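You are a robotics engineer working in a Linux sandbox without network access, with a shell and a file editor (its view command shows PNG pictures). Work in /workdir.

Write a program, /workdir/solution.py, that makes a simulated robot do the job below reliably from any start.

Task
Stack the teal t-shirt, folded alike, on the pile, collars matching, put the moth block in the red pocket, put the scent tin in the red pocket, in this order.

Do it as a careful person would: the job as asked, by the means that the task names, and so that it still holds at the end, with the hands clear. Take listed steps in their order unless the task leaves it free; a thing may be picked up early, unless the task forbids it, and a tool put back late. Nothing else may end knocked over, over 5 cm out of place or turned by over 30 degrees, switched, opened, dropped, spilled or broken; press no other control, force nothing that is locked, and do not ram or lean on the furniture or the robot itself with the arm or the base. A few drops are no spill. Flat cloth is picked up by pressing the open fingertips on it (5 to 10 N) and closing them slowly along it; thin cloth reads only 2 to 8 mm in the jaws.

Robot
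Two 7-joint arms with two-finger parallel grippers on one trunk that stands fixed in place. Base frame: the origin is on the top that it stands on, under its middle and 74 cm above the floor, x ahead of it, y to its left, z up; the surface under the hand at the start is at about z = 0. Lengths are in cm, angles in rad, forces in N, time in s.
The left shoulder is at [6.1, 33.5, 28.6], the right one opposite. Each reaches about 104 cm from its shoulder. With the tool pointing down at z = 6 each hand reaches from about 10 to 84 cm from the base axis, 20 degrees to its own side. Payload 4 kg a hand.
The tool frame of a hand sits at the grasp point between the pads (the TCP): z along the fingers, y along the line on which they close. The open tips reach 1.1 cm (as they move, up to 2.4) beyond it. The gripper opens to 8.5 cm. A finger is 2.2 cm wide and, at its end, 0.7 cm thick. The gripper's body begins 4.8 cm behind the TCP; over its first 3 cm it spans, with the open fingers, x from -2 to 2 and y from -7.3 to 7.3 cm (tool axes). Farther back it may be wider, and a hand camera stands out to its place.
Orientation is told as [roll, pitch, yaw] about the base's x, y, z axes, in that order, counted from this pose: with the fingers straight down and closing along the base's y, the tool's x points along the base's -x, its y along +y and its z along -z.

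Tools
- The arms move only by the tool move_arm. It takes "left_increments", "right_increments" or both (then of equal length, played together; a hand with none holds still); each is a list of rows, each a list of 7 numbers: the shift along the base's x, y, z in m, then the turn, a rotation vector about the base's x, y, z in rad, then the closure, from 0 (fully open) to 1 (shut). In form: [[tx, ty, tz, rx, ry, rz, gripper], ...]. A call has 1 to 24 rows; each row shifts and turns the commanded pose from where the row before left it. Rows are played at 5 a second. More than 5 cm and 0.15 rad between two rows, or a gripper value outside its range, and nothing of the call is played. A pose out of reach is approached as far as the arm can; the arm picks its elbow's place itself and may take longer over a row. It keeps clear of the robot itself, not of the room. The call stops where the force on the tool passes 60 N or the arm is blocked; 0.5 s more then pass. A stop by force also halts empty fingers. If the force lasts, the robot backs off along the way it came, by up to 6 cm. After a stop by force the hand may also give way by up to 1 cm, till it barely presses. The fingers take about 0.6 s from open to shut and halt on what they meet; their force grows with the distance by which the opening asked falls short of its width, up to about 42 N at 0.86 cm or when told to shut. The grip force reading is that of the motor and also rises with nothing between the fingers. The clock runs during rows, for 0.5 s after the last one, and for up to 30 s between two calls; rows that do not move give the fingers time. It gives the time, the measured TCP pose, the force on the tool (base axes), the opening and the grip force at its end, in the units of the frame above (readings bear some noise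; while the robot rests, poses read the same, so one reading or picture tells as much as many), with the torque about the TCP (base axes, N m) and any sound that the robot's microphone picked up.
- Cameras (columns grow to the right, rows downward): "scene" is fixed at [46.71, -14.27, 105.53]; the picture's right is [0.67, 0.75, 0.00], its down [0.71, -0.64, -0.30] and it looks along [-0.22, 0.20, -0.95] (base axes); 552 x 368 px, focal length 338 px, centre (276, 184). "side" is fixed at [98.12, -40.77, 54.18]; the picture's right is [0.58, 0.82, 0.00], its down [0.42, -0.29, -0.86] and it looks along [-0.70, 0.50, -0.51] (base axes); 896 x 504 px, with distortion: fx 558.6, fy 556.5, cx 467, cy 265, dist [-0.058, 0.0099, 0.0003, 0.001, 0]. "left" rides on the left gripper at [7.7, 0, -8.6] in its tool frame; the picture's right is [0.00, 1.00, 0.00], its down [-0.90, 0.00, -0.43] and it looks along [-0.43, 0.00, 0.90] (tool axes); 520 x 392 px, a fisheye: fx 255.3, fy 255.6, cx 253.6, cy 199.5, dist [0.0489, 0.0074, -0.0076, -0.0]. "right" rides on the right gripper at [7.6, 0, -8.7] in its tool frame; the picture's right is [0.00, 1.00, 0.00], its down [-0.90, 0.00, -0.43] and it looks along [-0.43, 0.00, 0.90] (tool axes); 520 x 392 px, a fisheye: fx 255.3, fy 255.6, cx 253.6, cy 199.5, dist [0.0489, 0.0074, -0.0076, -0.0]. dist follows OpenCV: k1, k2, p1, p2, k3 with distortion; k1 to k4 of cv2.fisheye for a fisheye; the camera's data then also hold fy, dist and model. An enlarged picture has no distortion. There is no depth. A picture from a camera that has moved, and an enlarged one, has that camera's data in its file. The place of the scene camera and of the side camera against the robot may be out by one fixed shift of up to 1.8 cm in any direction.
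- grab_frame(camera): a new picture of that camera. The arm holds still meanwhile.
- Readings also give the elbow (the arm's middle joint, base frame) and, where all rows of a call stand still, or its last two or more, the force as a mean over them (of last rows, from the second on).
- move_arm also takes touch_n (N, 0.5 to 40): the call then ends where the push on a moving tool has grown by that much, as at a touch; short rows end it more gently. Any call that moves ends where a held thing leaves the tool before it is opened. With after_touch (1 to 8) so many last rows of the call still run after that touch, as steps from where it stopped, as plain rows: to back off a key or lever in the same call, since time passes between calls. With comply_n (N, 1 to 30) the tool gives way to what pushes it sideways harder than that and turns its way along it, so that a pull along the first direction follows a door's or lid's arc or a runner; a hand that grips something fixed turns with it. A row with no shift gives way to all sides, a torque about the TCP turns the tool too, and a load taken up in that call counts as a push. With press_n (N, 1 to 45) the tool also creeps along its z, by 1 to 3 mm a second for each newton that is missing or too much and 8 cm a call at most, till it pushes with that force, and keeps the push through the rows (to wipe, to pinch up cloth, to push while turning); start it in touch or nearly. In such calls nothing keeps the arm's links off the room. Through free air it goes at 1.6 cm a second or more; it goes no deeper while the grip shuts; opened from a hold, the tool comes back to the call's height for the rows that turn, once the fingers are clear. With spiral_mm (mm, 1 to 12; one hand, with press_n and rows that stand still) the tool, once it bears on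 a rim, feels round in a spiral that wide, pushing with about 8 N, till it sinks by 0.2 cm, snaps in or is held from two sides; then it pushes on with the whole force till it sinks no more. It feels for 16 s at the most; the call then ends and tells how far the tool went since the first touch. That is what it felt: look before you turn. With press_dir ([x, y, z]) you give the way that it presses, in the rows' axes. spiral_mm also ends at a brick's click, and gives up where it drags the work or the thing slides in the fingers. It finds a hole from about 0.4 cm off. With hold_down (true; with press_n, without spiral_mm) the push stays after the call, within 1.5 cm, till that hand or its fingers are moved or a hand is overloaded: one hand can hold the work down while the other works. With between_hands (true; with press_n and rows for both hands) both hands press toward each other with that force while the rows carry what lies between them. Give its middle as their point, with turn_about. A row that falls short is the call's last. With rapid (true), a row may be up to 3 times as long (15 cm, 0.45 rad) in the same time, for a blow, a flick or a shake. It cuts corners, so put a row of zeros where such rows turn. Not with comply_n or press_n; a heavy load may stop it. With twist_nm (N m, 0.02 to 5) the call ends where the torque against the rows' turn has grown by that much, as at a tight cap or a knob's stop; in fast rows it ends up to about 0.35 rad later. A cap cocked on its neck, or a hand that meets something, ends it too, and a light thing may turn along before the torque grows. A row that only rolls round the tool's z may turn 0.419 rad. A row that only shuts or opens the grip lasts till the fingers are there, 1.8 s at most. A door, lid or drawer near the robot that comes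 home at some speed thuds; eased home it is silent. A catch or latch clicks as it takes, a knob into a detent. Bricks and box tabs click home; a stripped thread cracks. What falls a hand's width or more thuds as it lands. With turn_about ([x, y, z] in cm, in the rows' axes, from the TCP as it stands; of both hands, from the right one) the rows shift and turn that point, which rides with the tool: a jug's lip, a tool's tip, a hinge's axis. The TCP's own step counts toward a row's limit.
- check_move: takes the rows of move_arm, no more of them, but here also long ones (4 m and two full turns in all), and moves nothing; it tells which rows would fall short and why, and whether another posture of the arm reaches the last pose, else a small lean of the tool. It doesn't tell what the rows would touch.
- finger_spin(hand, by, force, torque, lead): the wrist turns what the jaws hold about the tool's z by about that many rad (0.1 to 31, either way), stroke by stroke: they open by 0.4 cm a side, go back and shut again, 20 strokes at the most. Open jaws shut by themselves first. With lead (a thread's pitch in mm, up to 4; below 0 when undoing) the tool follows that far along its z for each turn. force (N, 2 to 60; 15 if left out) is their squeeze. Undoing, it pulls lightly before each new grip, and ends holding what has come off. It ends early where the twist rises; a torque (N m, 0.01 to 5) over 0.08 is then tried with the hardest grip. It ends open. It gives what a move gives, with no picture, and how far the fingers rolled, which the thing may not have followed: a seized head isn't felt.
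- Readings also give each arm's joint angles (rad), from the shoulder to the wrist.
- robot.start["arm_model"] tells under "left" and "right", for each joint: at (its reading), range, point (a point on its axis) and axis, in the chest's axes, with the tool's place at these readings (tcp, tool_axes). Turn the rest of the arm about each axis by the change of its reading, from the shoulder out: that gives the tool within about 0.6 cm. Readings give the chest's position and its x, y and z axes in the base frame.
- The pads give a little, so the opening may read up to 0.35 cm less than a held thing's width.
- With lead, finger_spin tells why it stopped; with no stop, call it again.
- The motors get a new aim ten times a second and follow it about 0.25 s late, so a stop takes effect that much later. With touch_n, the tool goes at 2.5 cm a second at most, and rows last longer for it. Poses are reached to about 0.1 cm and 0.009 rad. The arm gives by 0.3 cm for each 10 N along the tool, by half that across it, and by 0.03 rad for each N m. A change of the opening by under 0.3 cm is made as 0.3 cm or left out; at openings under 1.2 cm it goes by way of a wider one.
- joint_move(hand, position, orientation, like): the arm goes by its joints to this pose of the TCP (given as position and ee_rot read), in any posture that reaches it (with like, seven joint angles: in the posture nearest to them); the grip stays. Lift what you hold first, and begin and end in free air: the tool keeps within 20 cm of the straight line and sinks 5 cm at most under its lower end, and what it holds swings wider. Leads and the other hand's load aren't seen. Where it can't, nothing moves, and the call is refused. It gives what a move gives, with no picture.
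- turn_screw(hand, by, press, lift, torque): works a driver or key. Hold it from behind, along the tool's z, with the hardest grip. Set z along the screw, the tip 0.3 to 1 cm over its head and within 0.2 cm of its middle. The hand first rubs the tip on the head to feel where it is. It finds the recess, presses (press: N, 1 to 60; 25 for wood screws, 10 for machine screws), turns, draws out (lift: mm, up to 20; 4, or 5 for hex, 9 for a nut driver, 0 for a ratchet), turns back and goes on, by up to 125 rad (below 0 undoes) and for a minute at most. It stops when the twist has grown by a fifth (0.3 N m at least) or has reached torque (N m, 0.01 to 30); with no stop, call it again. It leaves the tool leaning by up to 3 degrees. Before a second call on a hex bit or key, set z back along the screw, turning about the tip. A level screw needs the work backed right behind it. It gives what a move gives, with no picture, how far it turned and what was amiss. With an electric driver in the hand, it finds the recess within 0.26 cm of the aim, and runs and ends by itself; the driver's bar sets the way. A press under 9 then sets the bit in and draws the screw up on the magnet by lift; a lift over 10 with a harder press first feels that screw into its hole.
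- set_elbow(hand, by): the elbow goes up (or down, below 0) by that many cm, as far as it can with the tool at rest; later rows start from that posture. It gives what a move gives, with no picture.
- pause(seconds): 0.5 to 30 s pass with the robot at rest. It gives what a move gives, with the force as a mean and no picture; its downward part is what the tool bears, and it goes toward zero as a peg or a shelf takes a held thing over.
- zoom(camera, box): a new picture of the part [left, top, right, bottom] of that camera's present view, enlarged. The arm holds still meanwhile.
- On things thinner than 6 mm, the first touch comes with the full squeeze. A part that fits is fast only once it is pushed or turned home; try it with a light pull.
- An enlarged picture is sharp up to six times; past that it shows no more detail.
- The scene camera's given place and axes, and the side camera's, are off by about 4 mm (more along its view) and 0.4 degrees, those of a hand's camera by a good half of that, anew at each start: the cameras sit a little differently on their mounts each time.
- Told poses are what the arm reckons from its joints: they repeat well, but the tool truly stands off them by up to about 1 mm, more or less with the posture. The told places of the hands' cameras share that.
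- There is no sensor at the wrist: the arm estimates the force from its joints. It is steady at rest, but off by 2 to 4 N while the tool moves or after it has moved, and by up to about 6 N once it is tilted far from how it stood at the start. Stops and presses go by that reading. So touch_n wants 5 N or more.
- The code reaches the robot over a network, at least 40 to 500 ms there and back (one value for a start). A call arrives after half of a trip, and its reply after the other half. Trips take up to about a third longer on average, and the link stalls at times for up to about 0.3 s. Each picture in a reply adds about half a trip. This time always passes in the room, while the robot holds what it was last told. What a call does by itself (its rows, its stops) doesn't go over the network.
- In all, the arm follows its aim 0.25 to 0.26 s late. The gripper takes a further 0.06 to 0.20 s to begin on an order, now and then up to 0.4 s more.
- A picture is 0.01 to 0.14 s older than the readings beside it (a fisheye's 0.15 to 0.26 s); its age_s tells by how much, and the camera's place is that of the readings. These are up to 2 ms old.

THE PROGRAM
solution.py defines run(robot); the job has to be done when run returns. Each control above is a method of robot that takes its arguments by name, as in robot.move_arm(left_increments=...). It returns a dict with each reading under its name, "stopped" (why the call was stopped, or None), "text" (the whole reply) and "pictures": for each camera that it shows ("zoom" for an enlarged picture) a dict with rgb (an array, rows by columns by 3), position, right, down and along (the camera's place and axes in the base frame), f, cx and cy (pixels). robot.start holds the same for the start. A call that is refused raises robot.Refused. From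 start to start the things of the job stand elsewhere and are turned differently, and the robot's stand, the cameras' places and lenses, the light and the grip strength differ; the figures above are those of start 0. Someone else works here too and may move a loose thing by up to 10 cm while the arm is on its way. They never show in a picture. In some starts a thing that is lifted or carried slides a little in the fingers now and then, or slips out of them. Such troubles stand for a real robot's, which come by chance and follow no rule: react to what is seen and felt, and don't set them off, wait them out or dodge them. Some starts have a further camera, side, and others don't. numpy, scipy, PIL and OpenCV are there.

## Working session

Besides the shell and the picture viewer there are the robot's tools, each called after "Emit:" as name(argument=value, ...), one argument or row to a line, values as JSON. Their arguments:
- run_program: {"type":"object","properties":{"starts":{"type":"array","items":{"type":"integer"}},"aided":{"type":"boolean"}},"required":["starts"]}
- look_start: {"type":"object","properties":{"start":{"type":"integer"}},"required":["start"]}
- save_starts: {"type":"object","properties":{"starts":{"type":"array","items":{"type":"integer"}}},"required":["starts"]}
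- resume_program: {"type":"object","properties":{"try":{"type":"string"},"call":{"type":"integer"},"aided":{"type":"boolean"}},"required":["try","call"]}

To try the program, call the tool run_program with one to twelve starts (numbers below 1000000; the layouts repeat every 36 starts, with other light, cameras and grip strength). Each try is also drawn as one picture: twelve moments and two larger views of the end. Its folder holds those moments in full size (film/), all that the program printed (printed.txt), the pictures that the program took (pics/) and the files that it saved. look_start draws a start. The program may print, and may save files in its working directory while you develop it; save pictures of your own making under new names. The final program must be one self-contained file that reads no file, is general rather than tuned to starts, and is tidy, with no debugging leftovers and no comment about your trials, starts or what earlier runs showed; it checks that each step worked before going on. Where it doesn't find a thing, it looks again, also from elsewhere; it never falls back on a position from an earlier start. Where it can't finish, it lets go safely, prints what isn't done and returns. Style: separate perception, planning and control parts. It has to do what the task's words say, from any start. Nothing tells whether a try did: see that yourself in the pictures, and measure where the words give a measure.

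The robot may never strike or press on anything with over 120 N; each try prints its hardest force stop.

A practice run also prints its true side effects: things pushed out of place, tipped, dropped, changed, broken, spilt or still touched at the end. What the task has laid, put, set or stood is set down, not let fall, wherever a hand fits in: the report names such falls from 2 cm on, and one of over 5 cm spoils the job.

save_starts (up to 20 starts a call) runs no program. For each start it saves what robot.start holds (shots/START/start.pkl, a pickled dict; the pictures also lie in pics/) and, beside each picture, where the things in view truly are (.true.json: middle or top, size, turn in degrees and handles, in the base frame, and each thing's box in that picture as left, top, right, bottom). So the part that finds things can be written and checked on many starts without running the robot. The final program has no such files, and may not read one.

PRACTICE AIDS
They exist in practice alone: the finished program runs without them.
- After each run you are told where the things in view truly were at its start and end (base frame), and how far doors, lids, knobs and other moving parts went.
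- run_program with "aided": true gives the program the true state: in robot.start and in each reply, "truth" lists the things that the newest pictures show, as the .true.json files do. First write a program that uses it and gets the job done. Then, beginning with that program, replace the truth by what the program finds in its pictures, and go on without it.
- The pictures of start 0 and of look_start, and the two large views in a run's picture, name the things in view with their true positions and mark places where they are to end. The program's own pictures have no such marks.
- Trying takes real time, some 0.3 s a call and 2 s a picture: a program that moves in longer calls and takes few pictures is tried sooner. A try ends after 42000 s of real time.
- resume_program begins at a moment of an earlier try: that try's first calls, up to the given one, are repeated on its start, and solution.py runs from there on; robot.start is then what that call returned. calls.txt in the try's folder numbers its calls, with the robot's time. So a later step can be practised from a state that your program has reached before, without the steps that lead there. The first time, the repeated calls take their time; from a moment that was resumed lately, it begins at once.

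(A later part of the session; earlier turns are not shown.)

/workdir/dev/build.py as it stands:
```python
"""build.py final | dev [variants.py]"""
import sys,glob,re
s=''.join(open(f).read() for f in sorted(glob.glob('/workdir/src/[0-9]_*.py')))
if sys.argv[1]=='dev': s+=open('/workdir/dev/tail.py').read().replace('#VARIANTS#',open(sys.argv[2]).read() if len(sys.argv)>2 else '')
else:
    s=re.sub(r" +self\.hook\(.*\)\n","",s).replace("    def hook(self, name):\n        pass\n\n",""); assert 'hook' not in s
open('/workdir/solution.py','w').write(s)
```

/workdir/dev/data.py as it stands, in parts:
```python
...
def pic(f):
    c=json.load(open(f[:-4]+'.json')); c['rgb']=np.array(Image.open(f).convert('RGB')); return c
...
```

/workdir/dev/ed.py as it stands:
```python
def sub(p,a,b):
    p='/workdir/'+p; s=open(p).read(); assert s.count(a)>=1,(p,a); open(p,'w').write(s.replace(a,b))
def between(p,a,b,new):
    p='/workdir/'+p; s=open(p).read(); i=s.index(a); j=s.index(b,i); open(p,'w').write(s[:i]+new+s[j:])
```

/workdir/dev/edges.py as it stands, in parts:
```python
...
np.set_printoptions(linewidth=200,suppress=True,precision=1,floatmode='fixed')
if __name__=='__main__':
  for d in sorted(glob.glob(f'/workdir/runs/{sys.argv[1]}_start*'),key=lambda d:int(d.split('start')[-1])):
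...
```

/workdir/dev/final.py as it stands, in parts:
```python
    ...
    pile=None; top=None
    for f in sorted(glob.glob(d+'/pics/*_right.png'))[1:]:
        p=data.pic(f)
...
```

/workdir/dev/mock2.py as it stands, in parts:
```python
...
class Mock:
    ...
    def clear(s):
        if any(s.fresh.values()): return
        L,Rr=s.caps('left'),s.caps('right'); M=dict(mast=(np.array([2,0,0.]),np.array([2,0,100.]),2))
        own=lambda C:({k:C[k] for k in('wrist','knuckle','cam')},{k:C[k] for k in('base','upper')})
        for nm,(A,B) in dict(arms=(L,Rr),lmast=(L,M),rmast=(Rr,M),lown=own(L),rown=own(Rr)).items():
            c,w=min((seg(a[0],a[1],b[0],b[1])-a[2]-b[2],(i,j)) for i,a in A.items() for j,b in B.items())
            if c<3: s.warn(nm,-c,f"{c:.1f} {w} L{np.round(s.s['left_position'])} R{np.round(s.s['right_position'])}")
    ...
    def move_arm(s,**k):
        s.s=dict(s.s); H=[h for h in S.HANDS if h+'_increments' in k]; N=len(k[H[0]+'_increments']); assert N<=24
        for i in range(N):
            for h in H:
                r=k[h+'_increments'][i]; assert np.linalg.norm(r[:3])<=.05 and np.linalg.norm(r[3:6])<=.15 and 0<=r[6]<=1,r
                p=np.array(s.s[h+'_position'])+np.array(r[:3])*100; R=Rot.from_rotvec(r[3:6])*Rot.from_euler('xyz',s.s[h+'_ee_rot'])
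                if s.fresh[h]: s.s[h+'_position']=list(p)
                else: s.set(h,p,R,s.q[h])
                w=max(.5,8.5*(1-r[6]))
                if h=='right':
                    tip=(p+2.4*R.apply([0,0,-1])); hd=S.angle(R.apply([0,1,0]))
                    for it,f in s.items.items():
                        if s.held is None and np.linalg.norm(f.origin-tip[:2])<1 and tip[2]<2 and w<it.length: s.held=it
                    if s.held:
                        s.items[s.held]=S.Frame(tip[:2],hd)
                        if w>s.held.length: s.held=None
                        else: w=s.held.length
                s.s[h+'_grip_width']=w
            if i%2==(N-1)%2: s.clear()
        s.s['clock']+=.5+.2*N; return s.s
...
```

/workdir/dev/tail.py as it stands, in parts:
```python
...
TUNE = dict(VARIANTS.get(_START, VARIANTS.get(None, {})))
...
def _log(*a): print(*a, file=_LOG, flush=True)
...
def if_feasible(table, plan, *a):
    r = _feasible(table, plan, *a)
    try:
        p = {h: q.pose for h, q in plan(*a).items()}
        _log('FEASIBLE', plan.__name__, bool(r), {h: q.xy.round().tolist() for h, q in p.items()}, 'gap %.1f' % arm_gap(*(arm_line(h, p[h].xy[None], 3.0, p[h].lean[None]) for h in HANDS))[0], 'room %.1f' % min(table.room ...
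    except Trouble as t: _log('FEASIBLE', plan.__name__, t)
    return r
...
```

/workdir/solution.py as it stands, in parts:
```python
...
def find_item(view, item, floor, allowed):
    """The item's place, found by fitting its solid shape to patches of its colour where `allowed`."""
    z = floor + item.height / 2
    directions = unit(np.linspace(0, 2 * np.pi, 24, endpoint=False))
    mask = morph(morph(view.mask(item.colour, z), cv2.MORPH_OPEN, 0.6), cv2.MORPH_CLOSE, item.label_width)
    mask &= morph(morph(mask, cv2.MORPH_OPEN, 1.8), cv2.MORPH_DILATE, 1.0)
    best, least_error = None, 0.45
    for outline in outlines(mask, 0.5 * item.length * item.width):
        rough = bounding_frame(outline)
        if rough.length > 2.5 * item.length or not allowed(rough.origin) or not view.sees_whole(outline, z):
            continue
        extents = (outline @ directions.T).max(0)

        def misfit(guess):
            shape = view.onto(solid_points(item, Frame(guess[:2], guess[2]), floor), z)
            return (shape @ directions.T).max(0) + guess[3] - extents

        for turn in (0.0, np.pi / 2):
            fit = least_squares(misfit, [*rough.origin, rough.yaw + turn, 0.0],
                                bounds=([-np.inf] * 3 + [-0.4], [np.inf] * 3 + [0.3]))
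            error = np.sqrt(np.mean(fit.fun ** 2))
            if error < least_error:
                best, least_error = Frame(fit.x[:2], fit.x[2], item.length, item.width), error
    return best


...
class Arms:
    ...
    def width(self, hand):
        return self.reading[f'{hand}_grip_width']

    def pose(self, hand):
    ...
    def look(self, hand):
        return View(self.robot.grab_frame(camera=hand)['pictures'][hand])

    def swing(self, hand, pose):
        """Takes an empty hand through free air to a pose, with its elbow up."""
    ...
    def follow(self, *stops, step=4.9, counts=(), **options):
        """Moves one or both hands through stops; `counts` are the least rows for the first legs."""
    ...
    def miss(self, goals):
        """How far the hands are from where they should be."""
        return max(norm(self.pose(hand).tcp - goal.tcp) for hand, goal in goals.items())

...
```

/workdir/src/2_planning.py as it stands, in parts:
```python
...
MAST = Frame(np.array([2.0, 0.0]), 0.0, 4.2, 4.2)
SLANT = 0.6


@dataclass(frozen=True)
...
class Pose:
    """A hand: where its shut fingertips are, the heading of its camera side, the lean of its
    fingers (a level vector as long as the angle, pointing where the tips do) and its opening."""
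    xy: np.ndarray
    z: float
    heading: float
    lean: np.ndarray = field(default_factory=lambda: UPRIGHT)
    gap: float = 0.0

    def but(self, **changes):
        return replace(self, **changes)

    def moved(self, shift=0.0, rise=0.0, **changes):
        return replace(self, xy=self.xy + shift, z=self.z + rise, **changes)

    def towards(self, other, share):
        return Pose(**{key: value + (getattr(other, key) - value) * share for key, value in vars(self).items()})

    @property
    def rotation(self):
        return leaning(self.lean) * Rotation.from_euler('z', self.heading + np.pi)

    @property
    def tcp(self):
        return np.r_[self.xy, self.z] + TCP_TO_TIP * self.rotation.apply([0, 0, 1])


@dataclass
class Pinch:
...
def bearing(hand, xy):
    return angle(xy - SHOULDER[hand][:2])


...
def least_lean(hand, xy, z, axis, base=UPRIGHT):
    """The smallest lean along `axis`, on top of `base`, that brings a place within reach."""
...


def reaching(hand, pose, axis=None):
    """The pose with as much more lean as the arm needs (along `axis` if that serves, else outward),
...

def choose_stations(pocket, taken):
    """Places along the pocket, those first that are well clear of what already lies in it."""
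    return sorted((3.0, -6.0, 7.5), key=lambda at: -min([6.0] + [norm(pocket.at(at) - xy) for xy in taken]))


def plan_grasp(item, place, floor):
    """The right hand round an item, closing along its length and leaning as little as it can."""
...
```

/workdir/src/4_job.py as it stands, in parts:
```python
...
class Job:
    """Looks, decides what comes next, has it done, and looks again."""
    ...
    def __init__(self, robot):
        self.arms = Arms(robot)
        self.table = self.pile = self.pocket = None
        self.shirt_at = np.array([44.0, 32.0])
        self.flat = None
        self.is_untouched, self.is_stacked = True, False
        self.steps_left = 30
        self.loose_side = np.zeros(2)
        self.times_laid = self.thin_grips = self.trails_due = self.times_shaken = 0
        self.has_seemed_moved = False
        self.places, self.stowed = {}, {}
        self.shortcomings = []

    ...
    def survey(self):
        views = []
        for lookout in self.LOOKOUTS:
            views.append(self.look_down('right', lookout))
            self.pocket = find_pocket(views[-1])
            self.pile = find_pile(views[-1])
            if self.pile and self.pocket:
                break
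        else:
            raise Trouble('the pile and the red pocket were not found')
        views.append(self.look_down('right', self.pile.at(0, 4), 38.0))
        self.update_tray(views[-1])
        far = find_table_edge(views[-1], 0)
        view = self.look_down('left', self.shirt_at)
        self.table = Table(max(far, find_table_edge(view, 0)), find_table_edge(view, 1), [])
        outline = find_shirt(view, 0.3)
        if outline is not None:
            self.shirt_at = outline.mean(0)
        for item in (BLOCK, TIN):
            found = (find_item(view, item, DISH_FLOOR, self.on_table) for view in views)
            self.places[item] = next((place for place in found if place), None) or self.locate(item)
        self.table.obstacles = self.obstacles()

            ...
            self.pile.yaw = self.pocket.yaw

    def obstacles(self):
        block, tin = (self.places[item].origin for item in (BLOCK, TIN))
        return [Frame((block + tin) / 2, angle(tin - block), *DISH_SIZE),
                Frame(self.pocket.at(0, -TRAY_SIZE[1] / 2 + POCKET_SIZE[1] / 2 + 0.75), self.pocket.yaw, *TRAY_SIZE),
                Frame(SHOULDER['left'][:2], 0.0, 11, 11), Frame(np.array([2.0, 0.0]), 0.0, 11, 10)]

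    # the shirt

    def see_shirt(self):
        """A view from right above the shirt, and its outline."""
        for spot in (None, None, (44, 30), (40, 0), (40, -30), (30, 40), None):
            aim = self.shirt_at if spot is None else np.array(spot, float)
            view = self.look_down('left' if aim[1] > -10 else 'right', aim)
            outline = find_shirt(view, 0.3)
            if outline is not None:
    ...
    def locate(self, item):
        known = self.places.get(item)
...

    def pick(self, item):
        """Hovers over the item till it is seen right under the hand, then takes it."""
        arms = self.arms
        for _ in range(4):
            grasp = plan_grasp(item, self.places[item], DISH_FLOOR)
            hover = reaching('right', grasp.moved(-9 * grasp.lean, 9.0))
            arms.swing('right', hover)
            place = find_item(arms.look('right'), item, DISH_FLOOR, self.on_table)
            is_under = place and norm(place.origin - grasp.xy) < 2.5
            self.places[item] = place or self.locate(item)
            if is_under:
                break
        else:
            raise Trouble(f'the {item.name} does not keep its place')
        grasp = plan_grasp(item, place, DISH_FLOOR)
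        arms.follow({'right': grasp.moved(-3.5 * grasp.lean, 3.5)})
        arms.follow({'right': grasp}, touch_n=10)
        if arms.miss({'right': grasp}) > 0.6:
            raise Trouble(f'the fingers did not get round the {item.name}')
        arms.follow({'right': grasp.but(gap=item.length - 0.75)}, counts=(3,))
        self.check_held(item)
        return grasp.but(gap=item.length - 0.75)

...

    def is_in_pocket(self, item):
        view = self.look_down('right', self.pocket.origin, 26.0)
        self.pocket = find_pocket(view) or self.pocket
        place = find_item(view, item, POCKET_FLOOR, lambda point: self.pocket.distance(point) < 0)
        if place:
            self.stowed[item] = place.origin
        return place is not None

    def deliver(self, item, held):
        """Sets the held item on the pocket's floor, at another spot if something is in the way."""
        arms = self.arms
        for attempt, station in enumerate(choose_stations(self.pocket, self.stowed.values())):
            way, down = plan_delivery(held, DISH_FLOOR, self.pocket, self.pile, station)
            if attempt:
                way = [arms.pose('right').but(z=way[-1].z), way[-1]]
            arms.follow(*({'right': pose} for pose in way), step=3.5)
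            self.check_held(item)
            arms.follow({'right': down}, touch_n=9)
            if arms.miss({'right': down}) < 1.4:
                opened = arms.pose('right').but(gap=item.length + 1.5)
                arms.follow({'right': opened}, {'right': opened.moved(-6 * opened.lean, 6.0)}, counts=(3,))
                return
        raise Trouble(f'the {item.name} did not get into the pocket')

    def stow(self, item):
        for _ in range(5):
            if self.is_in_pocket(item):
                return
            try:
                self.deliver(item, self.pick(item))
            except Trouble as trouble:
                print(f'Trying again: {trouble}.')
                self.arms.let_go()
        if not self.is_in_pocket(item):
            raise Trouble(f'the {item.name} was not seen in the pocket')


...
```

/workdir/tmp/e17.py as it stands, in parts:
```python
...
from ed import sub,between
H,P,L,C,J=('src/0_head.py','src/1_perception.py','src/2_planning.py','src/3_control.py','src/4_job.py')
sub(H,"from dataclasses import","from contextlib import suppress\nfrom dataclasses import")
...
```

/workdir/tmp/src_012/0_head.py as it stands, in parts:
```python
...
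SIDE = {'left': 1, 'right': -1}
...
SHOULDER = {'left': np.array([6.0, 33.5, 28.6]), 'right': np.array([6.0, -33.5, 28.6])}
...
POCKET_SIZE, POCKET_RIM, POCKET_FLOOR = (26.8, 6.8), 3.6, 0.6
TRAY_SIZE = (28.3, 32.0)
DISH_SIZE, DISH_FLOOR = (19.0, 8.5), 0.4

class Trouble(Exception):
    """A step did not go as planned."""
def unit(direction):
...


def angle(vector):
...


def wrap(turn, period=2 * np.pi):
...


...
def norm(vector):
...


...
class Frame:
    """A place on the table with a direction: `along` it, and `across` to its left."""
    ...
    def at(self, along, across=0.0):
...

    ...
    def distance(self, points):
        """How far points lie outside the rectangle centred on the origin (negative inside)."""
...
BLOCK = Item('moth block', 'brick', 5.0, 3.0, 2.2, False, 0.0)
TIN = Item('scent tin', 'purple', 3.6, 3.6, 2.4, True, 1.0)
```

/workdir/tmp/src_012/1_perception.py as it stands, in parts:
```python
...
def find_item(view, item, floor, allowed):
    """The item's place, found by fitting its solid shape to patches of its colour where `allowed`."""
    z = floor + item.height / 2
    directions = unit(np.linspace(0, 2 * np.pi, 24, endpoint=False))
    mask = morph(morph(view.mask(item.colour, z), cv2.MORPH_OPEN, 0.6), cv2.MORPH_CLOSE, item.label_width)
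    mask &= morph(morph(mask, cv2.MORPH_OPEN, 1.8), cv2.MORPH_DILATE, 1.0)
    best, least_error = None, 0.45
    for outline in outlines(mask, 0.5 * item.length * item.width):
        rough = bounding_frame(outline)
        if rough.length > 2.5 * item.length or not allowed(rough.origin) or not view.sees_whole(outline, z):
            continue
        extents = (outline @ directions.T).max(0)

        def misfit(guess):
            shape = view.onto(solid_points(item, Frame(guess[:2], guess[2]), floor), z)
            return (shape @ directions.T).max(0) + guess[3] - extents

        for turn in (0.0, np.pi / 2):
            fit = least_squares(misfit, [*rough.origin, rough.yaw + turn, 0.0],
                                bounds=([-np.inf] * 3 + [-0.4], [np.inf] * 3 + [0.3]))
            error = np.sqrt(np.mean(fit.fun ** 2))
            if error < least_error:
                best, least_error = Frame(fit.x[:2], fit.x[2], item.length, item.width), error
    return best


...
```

View /workdir/tmp/m.png

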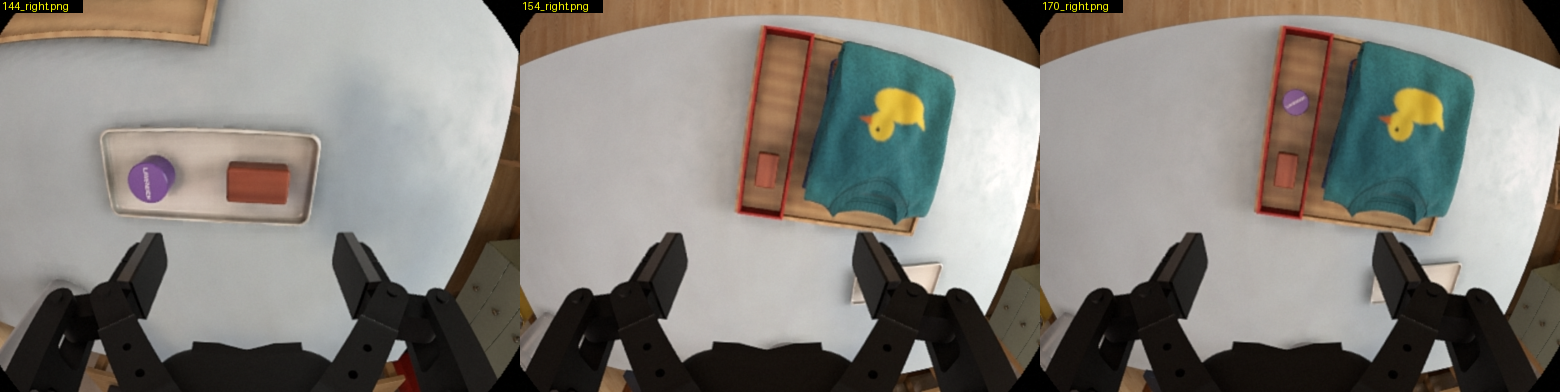

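```bash
cd /workdir && cp -r src tmp/src_013 && python3 - <<'E'
import sys; sys.path[:0]=['dev']
from ed import *
sub('src/0_head.py',"DISH_SIZE, DISH_FLOOR = (19.0, 8.5), 0.4","DISH_SIZE, DISH_RIM, DISH_FLOOR = (19.0, 8.5), 1.2, 0.4")
P='src/2_planning.py'
sub(P,"SLANT = 0.6\n","SLANT = 0.6\nPLAY, SQUEEZE = 2.0, 0.75\n")
s=open('/workdir/'+P).read(); s=s[:s.index('def choose_stations')]
s+='''def plan_grasp(item, place, obstacles, tried):
    """The right hand round an item, leaning little, with its open fingertips just higher than the dish's rim.

    It closes along the item's length, unless a finger has no room that way or that has been tried in vain."""
    outward = bearing('right', place.origin)
    turns = np.linspace(0, 2 * np.pi, 20 if item.is_round else 4, endpoint=False)
    headings = outward + wrap(turns + (0 if item.is_round else place.yaw + np.pi / 2 - outward))
    spans = np.where(np.abs(np.cos(turns)) > 0.5, item.length, item.width)
    leans = least_lean('right', np.tile(place.origin, (len(turns), 1)), 1.0, unit(headings))
    finger_backs = np.array([Frame(place.origin, headings).at(edge, side * ((spans[:, None] + PLAY) / 2 + 1.0))
                             for edge in (-1.1, 0, 1.1) for side in SIDE.values()])
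    room = np.min([obstacle.distance(finger_backs).min(0) for obstacle in obstacles], 0)
    repeats = sum((np.abs(np.cos(headings - old.heading)) > 0.6) * (norm(old.xy - place.origin) < 1.5) for old in tried)
    cost = np.abs(leans) + 0.05 * np.abs(headings - outward) + 0.7 * (item.length - spans) + 3 * ((room < 0) + repeats)
    heading, span, lean = (values[cost.argmin()] for values in (headings, spans, leans))
    if not np.isfinite(lean):
        raise Trouble(f'the {item.name} is out of reach')
    drawn_back = (span + PLAY) ** 2 / 60
    z = DISH_RIM + 0.3 - drawn_back + 1.1 * abs(np.sin(lean))
    return Pose(place.origin, z, heading, lean * unit(heading), span + PLAY)


def choose_spots(item, held, pocket, taken):
    """Places and their heights to set an item down on, best first.

    The last is on the table, where one that is held askew or by its width can be taken afresh."""
    spots = sorted((pocket.at(station) for station in (3.0, -6.0, 7.5)),
                   key=lambda spot: -min([6.0] + [norm(spot - xy) for xy in taken]))
    is_lengthwise = held.gap + SQUEEZE > item.length - 0.1
    return [(spot, POCKET_FLOOR) for spot in spots if is_lengthwise] + [(pocket.at(-6, 11), 0.0)]


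def plan_delivery(held, pocket, spot, floor):
    """The way from a grasp to just over a spot, by the pocket's near end, and the pose to let go in."""
    lean = held.lean @ unit(held.heading)
    heading = angle(pocket.across if lean < 0.05 else -pocket.across)
    down = Pose(spot, held.z - DISH_FLOOR + floor, heading, lean * unit(heading), held.gap)
    low, high = held.moved(rise=2.5), down.but(z=held.z + POCKET_RIM + 1.2)
    gate = high.but(xy=pocket.at(-pocket.length / 2 - 6))
    way = [low.towards(gate, share).but(z=high.z) for share in np.linspace(0.25, 1, 4)]
    return [reaching('right', pose) for pose in [low, *way, high]], reaching('right', down)
'''
open('/workdir/'+P,'w').write(s)
J='src/4_job.py'
sub(J,"self.places, self.stowed = {}, {}","self.places, self.stowed, self.grasps_tried = {}, {}, []")
between(J,"    def obstacles(self):","    # the shirt",'''    @property
    def tray(self):
        return Frame(self.pocket.at(0, -TRAY_SIZE[1] / 2 + POCKET_SIZE[1] / 2 + 0.75), self.pocket.yaw, *TRAY_SIZE)

    def obstacles(self):
        block, tin = (self.places[item].origin for item in (BLOCK, TIN))
        return [Frame((block + tin) / 2, angle(tin - block), *DISH_SIZE), self.tray,
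                Frame(SHOULDER['left'][:2], 0.0, 11, 11), Frame(np.array([2.0, 0.0]), 0.0, 11, 10)]

''')
between(J,"    def pick(self, item):","    def is_in_pocket",'''    def choose_grasp(self, item):
        others = [place for other, place in self.places.items() if other != item]
        return plan_grasp(item, self.places[item], [self.tray, *others], self.grasps_tried)

    def hover_over(self, item):
        """Hovers over the item till it is seen right under the hand, and gives the grasp for it."""
        grasp = self.choose_grasp(item)
        for _ in range(5):
            self.arms.swing('right', reaching('right', grasp.moved(-9 * grasp.lean, 9.0)))
            view = self.arms.look('right')
            seen = {thing: find_item(view, thing, DISH_FLOOR, self.on_table) for thing in self.places}
            self.places.update({thing: place for thing, place in seen.items() if place})
            if not seen[item]:
                self.places[item] = self.locate(item)
            aim, grasp = grasp, self.choose_grasp(item)
            if seen[item] and norm(grasp.xy - aim.xy) < 2.5:
                return grasp
        raise Trouble(f'the {item.name} does not keep its place')

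    def pick(self, item):
        grasp = self.hover_over(item)
        self.grasps_tried.append(grasp)
        above, held = grasp.moved(-3.5 * grasp.lean, 3.5), grasp.but(gap=grasp.gap - PLAY - SQUEEZE)
        self.arms.follow({'right': above})
        self.arms.follow({'right': grasp}, touch_n=10)
        if self.arms.miss({'right': grasp}) > 0.6:
            self.arms.follow({'right': above})
            raise Trouble(f'the fingers did not get round the {item.name}')
        self.arms.follow({'right': held}, counts=(3,))
        self.check_held(item, held)
        return held

    def check_held(self, item, held):
        if abs(self.arms.width('right') - held.gap - SQUEEZE) > 0.5:
            raise Trouble(f'the {item.name} is not in the hand')

''')
between(J,"    def deliver(self, item, held):","    def stow(self, item):",'''    def deliver(self, item, held):
        """Sets the held item down at the first spot where nothing is in its way."""
        arms = self.arms
        for attempt, (spot, floor) in enumerate(choose_spots(item, held, self.pocket, self.stowed.values())):
            way, down = plan_delivery(held, self.pocket, spot, floor)
            if attempt:
                way = [arms.pose('right').but(z=way[-1].z), way[-1]]
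            arms.follow(*({'right': pose} for pose in way), step=3.5)
            self.check_held(item, held)
            arms.follow({'right': down}, touch_n=9)
            if arms.miss({'right': down}) < 1.4:
                opened = arms.pose('right').but(gap=held.gap + SQUEEZE + 1.5)
                arms.follow({'right': opened}, {'right': opened.moved(-6 * opened.lean, 6.0)}, counts=(3,))
                place = self.places[item]
                self.places[item] = replace(place, origin=spot, yaw=place.yaw + down.heading - held.heading)
                return
        raise Trouble(f'the {item.name} could not be set down')

''')
sub(J,"""    def stow(self, item):
        for _ in range(5):""","""    def stow(self, item):
        self.grasps_tried = []
        for _ in range(7):""")
E
cat > tmp/f2.py <<'E'
import sys,glob,re; sys.path[:0]=['/workdir','/workdir/dev']
import data,numpy as np
src=open('/workdir/solution.py').read().replace("            if error < least_error:","            ERR.append((round(error,2),fit.x[:2].round(1).tolist()))\n            if error < least_error:")
S={'ERR':[],'__name__':'__main__'}; exec(src,S)
from collections import Counter
for d in sorted(glob.glob('/workdir/runs/013_start*'))[int(sys.argv[1])::2]:
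    pocket=pile=None
    for f in sorted(glob.glob(d+'/pics/*_right.png'))[1:]:
        if 20<int(f[-13:-10])<125: continue
        v=S['View'](data.pic(f)); pocket=pocket or S['find_pocket'](v); pile=pile or S['find_pile'](v)
        if not pile: continue
        for it in (S['BLOCK'],S['TIN']):
            for nm,al in (('tab',lambda p:p[0]<71 and pile.distance(p)>2 and pocket.distance(p)>1),('poc',lambda p:pocket.distance(p)<0)):
                S['ERR'].clear(); S['find_item'](v,it,.5,al); E=[min(S['ERR'][i:i+2]) for i in range(0,len(S['ERR']),2)]
                for e in E: print(d[-2:],f[-13:-10],it.name,nm,e[0],e[1],len(E))
E
python3 dev/build.py final; (python3 tmp/f2.py 0 > tmp/f2a.txt & python3 tmp/f2.py 1 > tmp/f2b.txt; wait); cat tmp/f2a.txt tmp/f2b.txt | wc -l; cat tmp/f2a.txt tmp/f2b.txt | awk '$6>0.2 || $NF>1'
```

```text
213
52 138 moth block tab 0.21 [16.3, -9.6] 1
```

```bash
cd /workdir && python3 - <<'E'
import sys; sys.path[:0]=['dev']
from ed import *
sub('src/1_perception.py',"best, least_error = None, 0.45","best, least_error = None, 0.75")
E
cat > dev/v13.py <<'E'
VARIANTS={None:{}, 86:dict(width=1), 81:dict(width=1), 76:dict(width=1), 73:dict(fall=('moth block',-13.2,0)), 74:dict(fall=('moth block',-14.8,0)),
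 75:dict(fall=('moth block',-12.0,0)), 77:dict(fall=('scent tin',-13.2,0)), 114:dict(fall=('scent tin',-14.4,0)), 79:dict(fall=('moth block',-17.4,0)), 80:dict(off=1.9)}
Job.stack_shirt = lambda self: None
_choose = Job.choose_grasp
def _choose_grasp(self, item):
    if TUNE.pop('width', None): self.grasps_tried.append(_choose(self, item))
    g = _choose(self, item); _log('GRASP', item.name, g); return g
Job.choose_grasp = _choose_grasp
_hover = Job.hover_over
def _hover_over(self, item):
    g = _hover(self, item); return g.moved(TUNE.pop('off', 0) * unit(g.heading))
Job.hover_over = _hover_over
_deliver = Job.deliver
def _deliver2(self, item, held):
    f = TUNE.get('fall')
    if f and f[0] == item.name:
        TUNE['fall'] = None; way, _ = plan_delivery(held, self.pocket, self.pocket.at(*f[1:]), POCKET_FLOOR)
        self.arms.follow(*({'right': p} for p in way), step=3.5); self.arms.follow({'right': way[-1].but(gap=7.5)}, counts=(2,)); raise Trouble('dropped on purpose')
    _deliver(self, item, held)
Job.deliver = _deliver2
E
python3 dev/build.py dev dev/v0.py && bash dev/mockall.sh | grep -E "^[0-9]|stow|Error|Trace" | cut -c1-150; python3 dev/build.py dev dev/v13.py; sed -i 's/^n=int(sys.argv\[1\]); d=f.*/n=int(sys.argv[1]); d=f"\/workdir\/tmp\/dry_start{n}"; n%=36; os.makedirs(d,exist_ok=True); os.chdir(d)/' dev/mock2.py; for n in 86 81 76 79 80; do python3 dev/mock2.py $n 2>&1 | tail -3 | cut -c1-200; grep GRASP tmp/dry_start$n/log.txt | cut -c1-200 | head -4; done
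```

```text
0 Done. |  [26. 18.] 0.1 far 71 left 62 clock 113
1 Done. |  [22.  2.] 0.4 far 71 left 55 clock 112
2 Done. |  [24. 10.] 0.4 far 71 left 69 clock 114
3 Done. |  [24.  0.] 0.3 far 71 left 47 clock 114
4 Done. |  [24. -1.] 0.3 far 71 left 45 clock 114
5 Done. |  [23.  0.] 0.3 far 71 left 58 clock 114
6 Done. |  [24.  2.] 0.3 far 71 left 45 clock 113
7 Done. |  [26.  4.] 0.2 far 71 left 53 clock 112
8 Done. |  [24. -1.] 0.3 far 71 left 43 clock 114
9 Done. |  [19.  6.] 0.5 far 61 left 55 clock 113
10 Done. |  [26. 18.] 0.0 far 71 left 66 clock 112
11 Done. |  [24.  2.] 0.2 far 71 left 44 clock 114
12 Done. |  [24. -1.] 0.3 far 71 left 57 clock 116
13 Done. |  [24. -1.] 0.3 far 71 left 59 clock 116
14 Done. |  [16.  5.] 0.2 far 61 left 55 clock 111
15 Done. |  [24.  1.] 0.3 far 71 left 47 clock 113
16 Done. |  [21.  7.] 0.7 far 61 left 57 clock 115
17 Done. |  [26. 17.] 0.1 far 71 left 61 clock 113
18 Done. |  [24. -1.] 0.3 far 71 left 48 clock 117
19 Done. |  [26. 16.] 0.2 far 71 left 68 clock 112
14 Trying again: the moth block is not in the hand. | Done. |  [] clock 28
     ('stow', 'rmast') 2.5 ('fore', 'mast') L[39. 32. 46.] R[  8. -14.  13.]
GRASP moth block Pose(xy=array([ 16.47147249, -19.0130235 ]), z=np.float64(1.5116935098728483), heading=np.float64(-0.17531598704634144), lean=array([-0.39386859,  0.06976772]), gap=np.float64(5.0))
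GRASP moth block Pose(xy=array([ 16.48339453, -19.00160328]), z=np.float64(1.5116935098728483), heading=np.float64(-0.1892714618689746), lean=array([-0.39285663,  0.07525737]), gap=np.float64(5.0))
GRASP moth block Pose(xy=array([ 16.48339453, -19.00160328]), z=np.float64(0.9661219404147032), heading=np.float64(1.381524864925921), lean=array([-0.04891729, -0.25535681]), gap=np.float64(7.0))
GRASP moth block Pose(xy=array([ 16.45747992, -19.05176501]), z=np.float64(1.1116935098728484), heading=np.float64(-0.18778048496983568), lean=array([-0.3929684 ,  0.07467154]), gap=np.float64(7.0))
9 Trying again: the moth block is not in the hand. | Done. |  [] clock 27
     ('stow', 'rmast') -1.5 ('cam', 'mast') L[39. 32. 46.] R[  7. -11.  10.]
GRASP moth block Pose(xy=array([  7.46601156, -12.5523349 ]), z=np.float64(1.4501691346882284), heading=np.float64(2.7892244378237026), lean=array([ 0.31910973, -0.1173413 ]), gap=np.float64(5.0))
GRASP moth block Pose(xy=array([  7.48070333, -12.59887005]), z=np.float64(1.4501691346882284), heading=np.float64(2.7955320633020366), lean=array([ 0.31984352, -0.11532616]), gap=np.float64(5.0))
GRASP moth block Pose(xy=array([  7.48070333, -12.59887005]), z=np.float64(0.8585833606090031), heading=np.float64(1.22473573650714), lean=array([-0.05427113, -0.1505146 ]), gap=np.float64(7.0))
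GRASP moth block Pose(xy=array([  7.43993891, -12.61422663]), z=np.float64(1.0501691346882285), heading=np.float64(2.782911921536397), lean=array([ 0.31836266, -0.11935334]), gap=np.float64(7.0))
4 Trying again: the moth block is not in the hand. | Done. |  [] clock 32
GRASP moth block Pose(xy=array([ 25.99412641, -59.01784247]), z=np.float64(1.0833333333333341), heading=np.float64(-1.5792419990313489), lean=array([-7.50117464e-18, -8.88146743e-16]), gap=np.float64(
GRASP moth block Pose(xy=array([ 25.98792505, -59.06476524]), z=np.float64(1.0833333333333341), heading=np.float64(-1.5895315904101122), lean=array([-1.66392834e-17, -8.88022544e-16]), gap=np.float64(
GRASP moth block Pose(xy=array([ 25.98792505, -59.06476524]), z=np.float64(0.6833333333333343), heading=np.float64(-0.018735263615215603), lean=array([ 8.88022544e-16, -1.66392834e-17]), gap=np.float6
GRASP moth block Pose(xy=array([ 26.0331035 , -59.07526033]), z=np.float64(0.6833333333333343), heading=np.float64(-1.568062082935811), lean=array([ 2.42849336e-18, -8.88175100e-16]), gap=np.float64(7
7 Trying again: dropped on purpose. | Trying again: the moth block is not in the hand. | Done. |  [] clock 37
GRASP moth block Pose(xy=array([ 16.67032862, -18.64899932]), z=np.float64(0.9661219404147032), heading=np.float64(1.3976112428777125), lean=array([-0.04480337, -0.25611064]), gap=np.float64(7.0))
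GRASP moth block Pose(xy=array([ 16.66350057, -18.68373347]), z=np.float64(0.9661219404147032), heading=np.float64(1.386968802811777), lean=array([-0.04752642, -0.25561932]), gap=np.float64(7.0))
GRASP moth block Pose(xy=array([ 16.66350057, -18.68373347]), z=np.float64(1.5116935098728483), heading=np.float64(-0.18382752398312008), lean=array([-0.3932605 ,  0.07311758]), gap=np.float64(5.0))
GRASP moth block Pose(xy=array([ 31.8632201, -24.749652 ]), z=np.float64(1.0833333333333341), heading=np.float64(0.13317167860782025), lean=array([8.80314265e-16, 1.17930910e-16]), gap=np.float64(5.0)
8 Trying again: the moth block is not in the hand. | Done. |  [] clock 28
GRASP moth block Pose(xy=array([ 20.36129322, -35.41171464]), z=np.float64(1.1116935098728484), heading=np.float64(0.4145010179369948), lean=array([-0.36612696, -0.1610933 ]), gap=np.float64(7.0))
GRASP moth block Pose(xy=array([ 20.3596773 , -35.40641861]), z=np.float64(1.1116935098728484), heading=np.float64(0.3990714546954282), lean=array([-0.36856888, -0.15542517]), gap=np.float64(7.0))
GRASP moth block Pose(xy=array([ 20.3596773 , -35.40641861]), z=np.float64(1.1116935098728484), heading=np.float64(0.3990714546954282), lean=array([-0.36856888, -0.15542517]), gap=np.float64(7.0))
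GRASP moth block Pose(xy=array([ 20.40078563, -35.41623807]), z=np.float64(1.1116935098728484), heading=np.float64(0.3867437677254717), lean=array([-0.37045685, -0.15086987]), gap=np.float64(7.0))
```

```bash
cd /workdir && python3 - <<'E'
import sys; sys.path[:0]=['dev']
from ed import *
sub('src/2_planning.py',"    cost = np.abs(leans) + 0.05 * np.abs(headings - outward) + 0.7 * (item.length - spans) + 3 * ((room < 0) + repeats)\n",
"    cost = np.abs(leans) + 0.05 * np.abs(headings - outward / 2) + 0.7 * (item.length - spans)\n    cost += 3 * ((room < 0) + repeats)\n")
sub('dev/mock2.py',"and tip[2]<2 and w<it.length: s.held=it","and tip[2]<2 and w<(sp:=it.length if abs(np.cos(hd-f.yaw))>.7 else it.width): s.held=it; s.sp=sp; s.rel=f.yaw-hd")
sub('dev/mock2.py',"""S.Frame(tip[:2],hd)
                        if w>s.held.length: s.held=None
                        else: w=s.held.length""","""S.Frame(tip[:2],hd+s.rel)
                        if w>s.sp: s.held=None
                        else: w=s.sp""")
E
cat > tmp/vw.py <<'E'
E
sed 's/VARIANTS={None:{},/VARIANTS={None:dict(width=1),/' dev/v13.py > tmp/vw.py; python3 dev/build.py dev tmp/vw.py;  bash dev/mockall.sh | cut -c1-150; python3 dev/build.py dev dev/v0.py && bash dev/mockall.sh | grep -E "Trying|Stopped|stow|Error|Trace" | cut -c1-150; python3 dev/build.py dev dev/v13.py
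```

```text
0 Done. |  [] clock 30
1 Done. |  [] clock 30
2 Done. |  [] clock 30
3 Done. |  [] clock 35
4 Done. |  [] clock 36
5 Done. |  [] clock 35
6 Done. |  [] clock 35
7 Done. |  [] clock 33
8 Done. |  [] clock 35
9 Done. |  [] clock 30
     ('stow', 'rmast') 1.8 ('knuckle', 'mast') L[39. 32. 46.] R[  4. -11.  13.]
     ('stow', 'right j7') -2.94
10 Done. |  [] clock 30
11 Done. |  [] clock 31
12 Done. |  [] clock 31
13 Done. |  [] clock 31
14 Done. |  [] clock 31
15 Done. |  [] clock 31
16 Done. |  [] clock 30
17 Done. |  [] clock 30
18 Done. |  [] clock 32
19 Done. |  [] clock 31
     ('stow', 'right j7') -3.05
```

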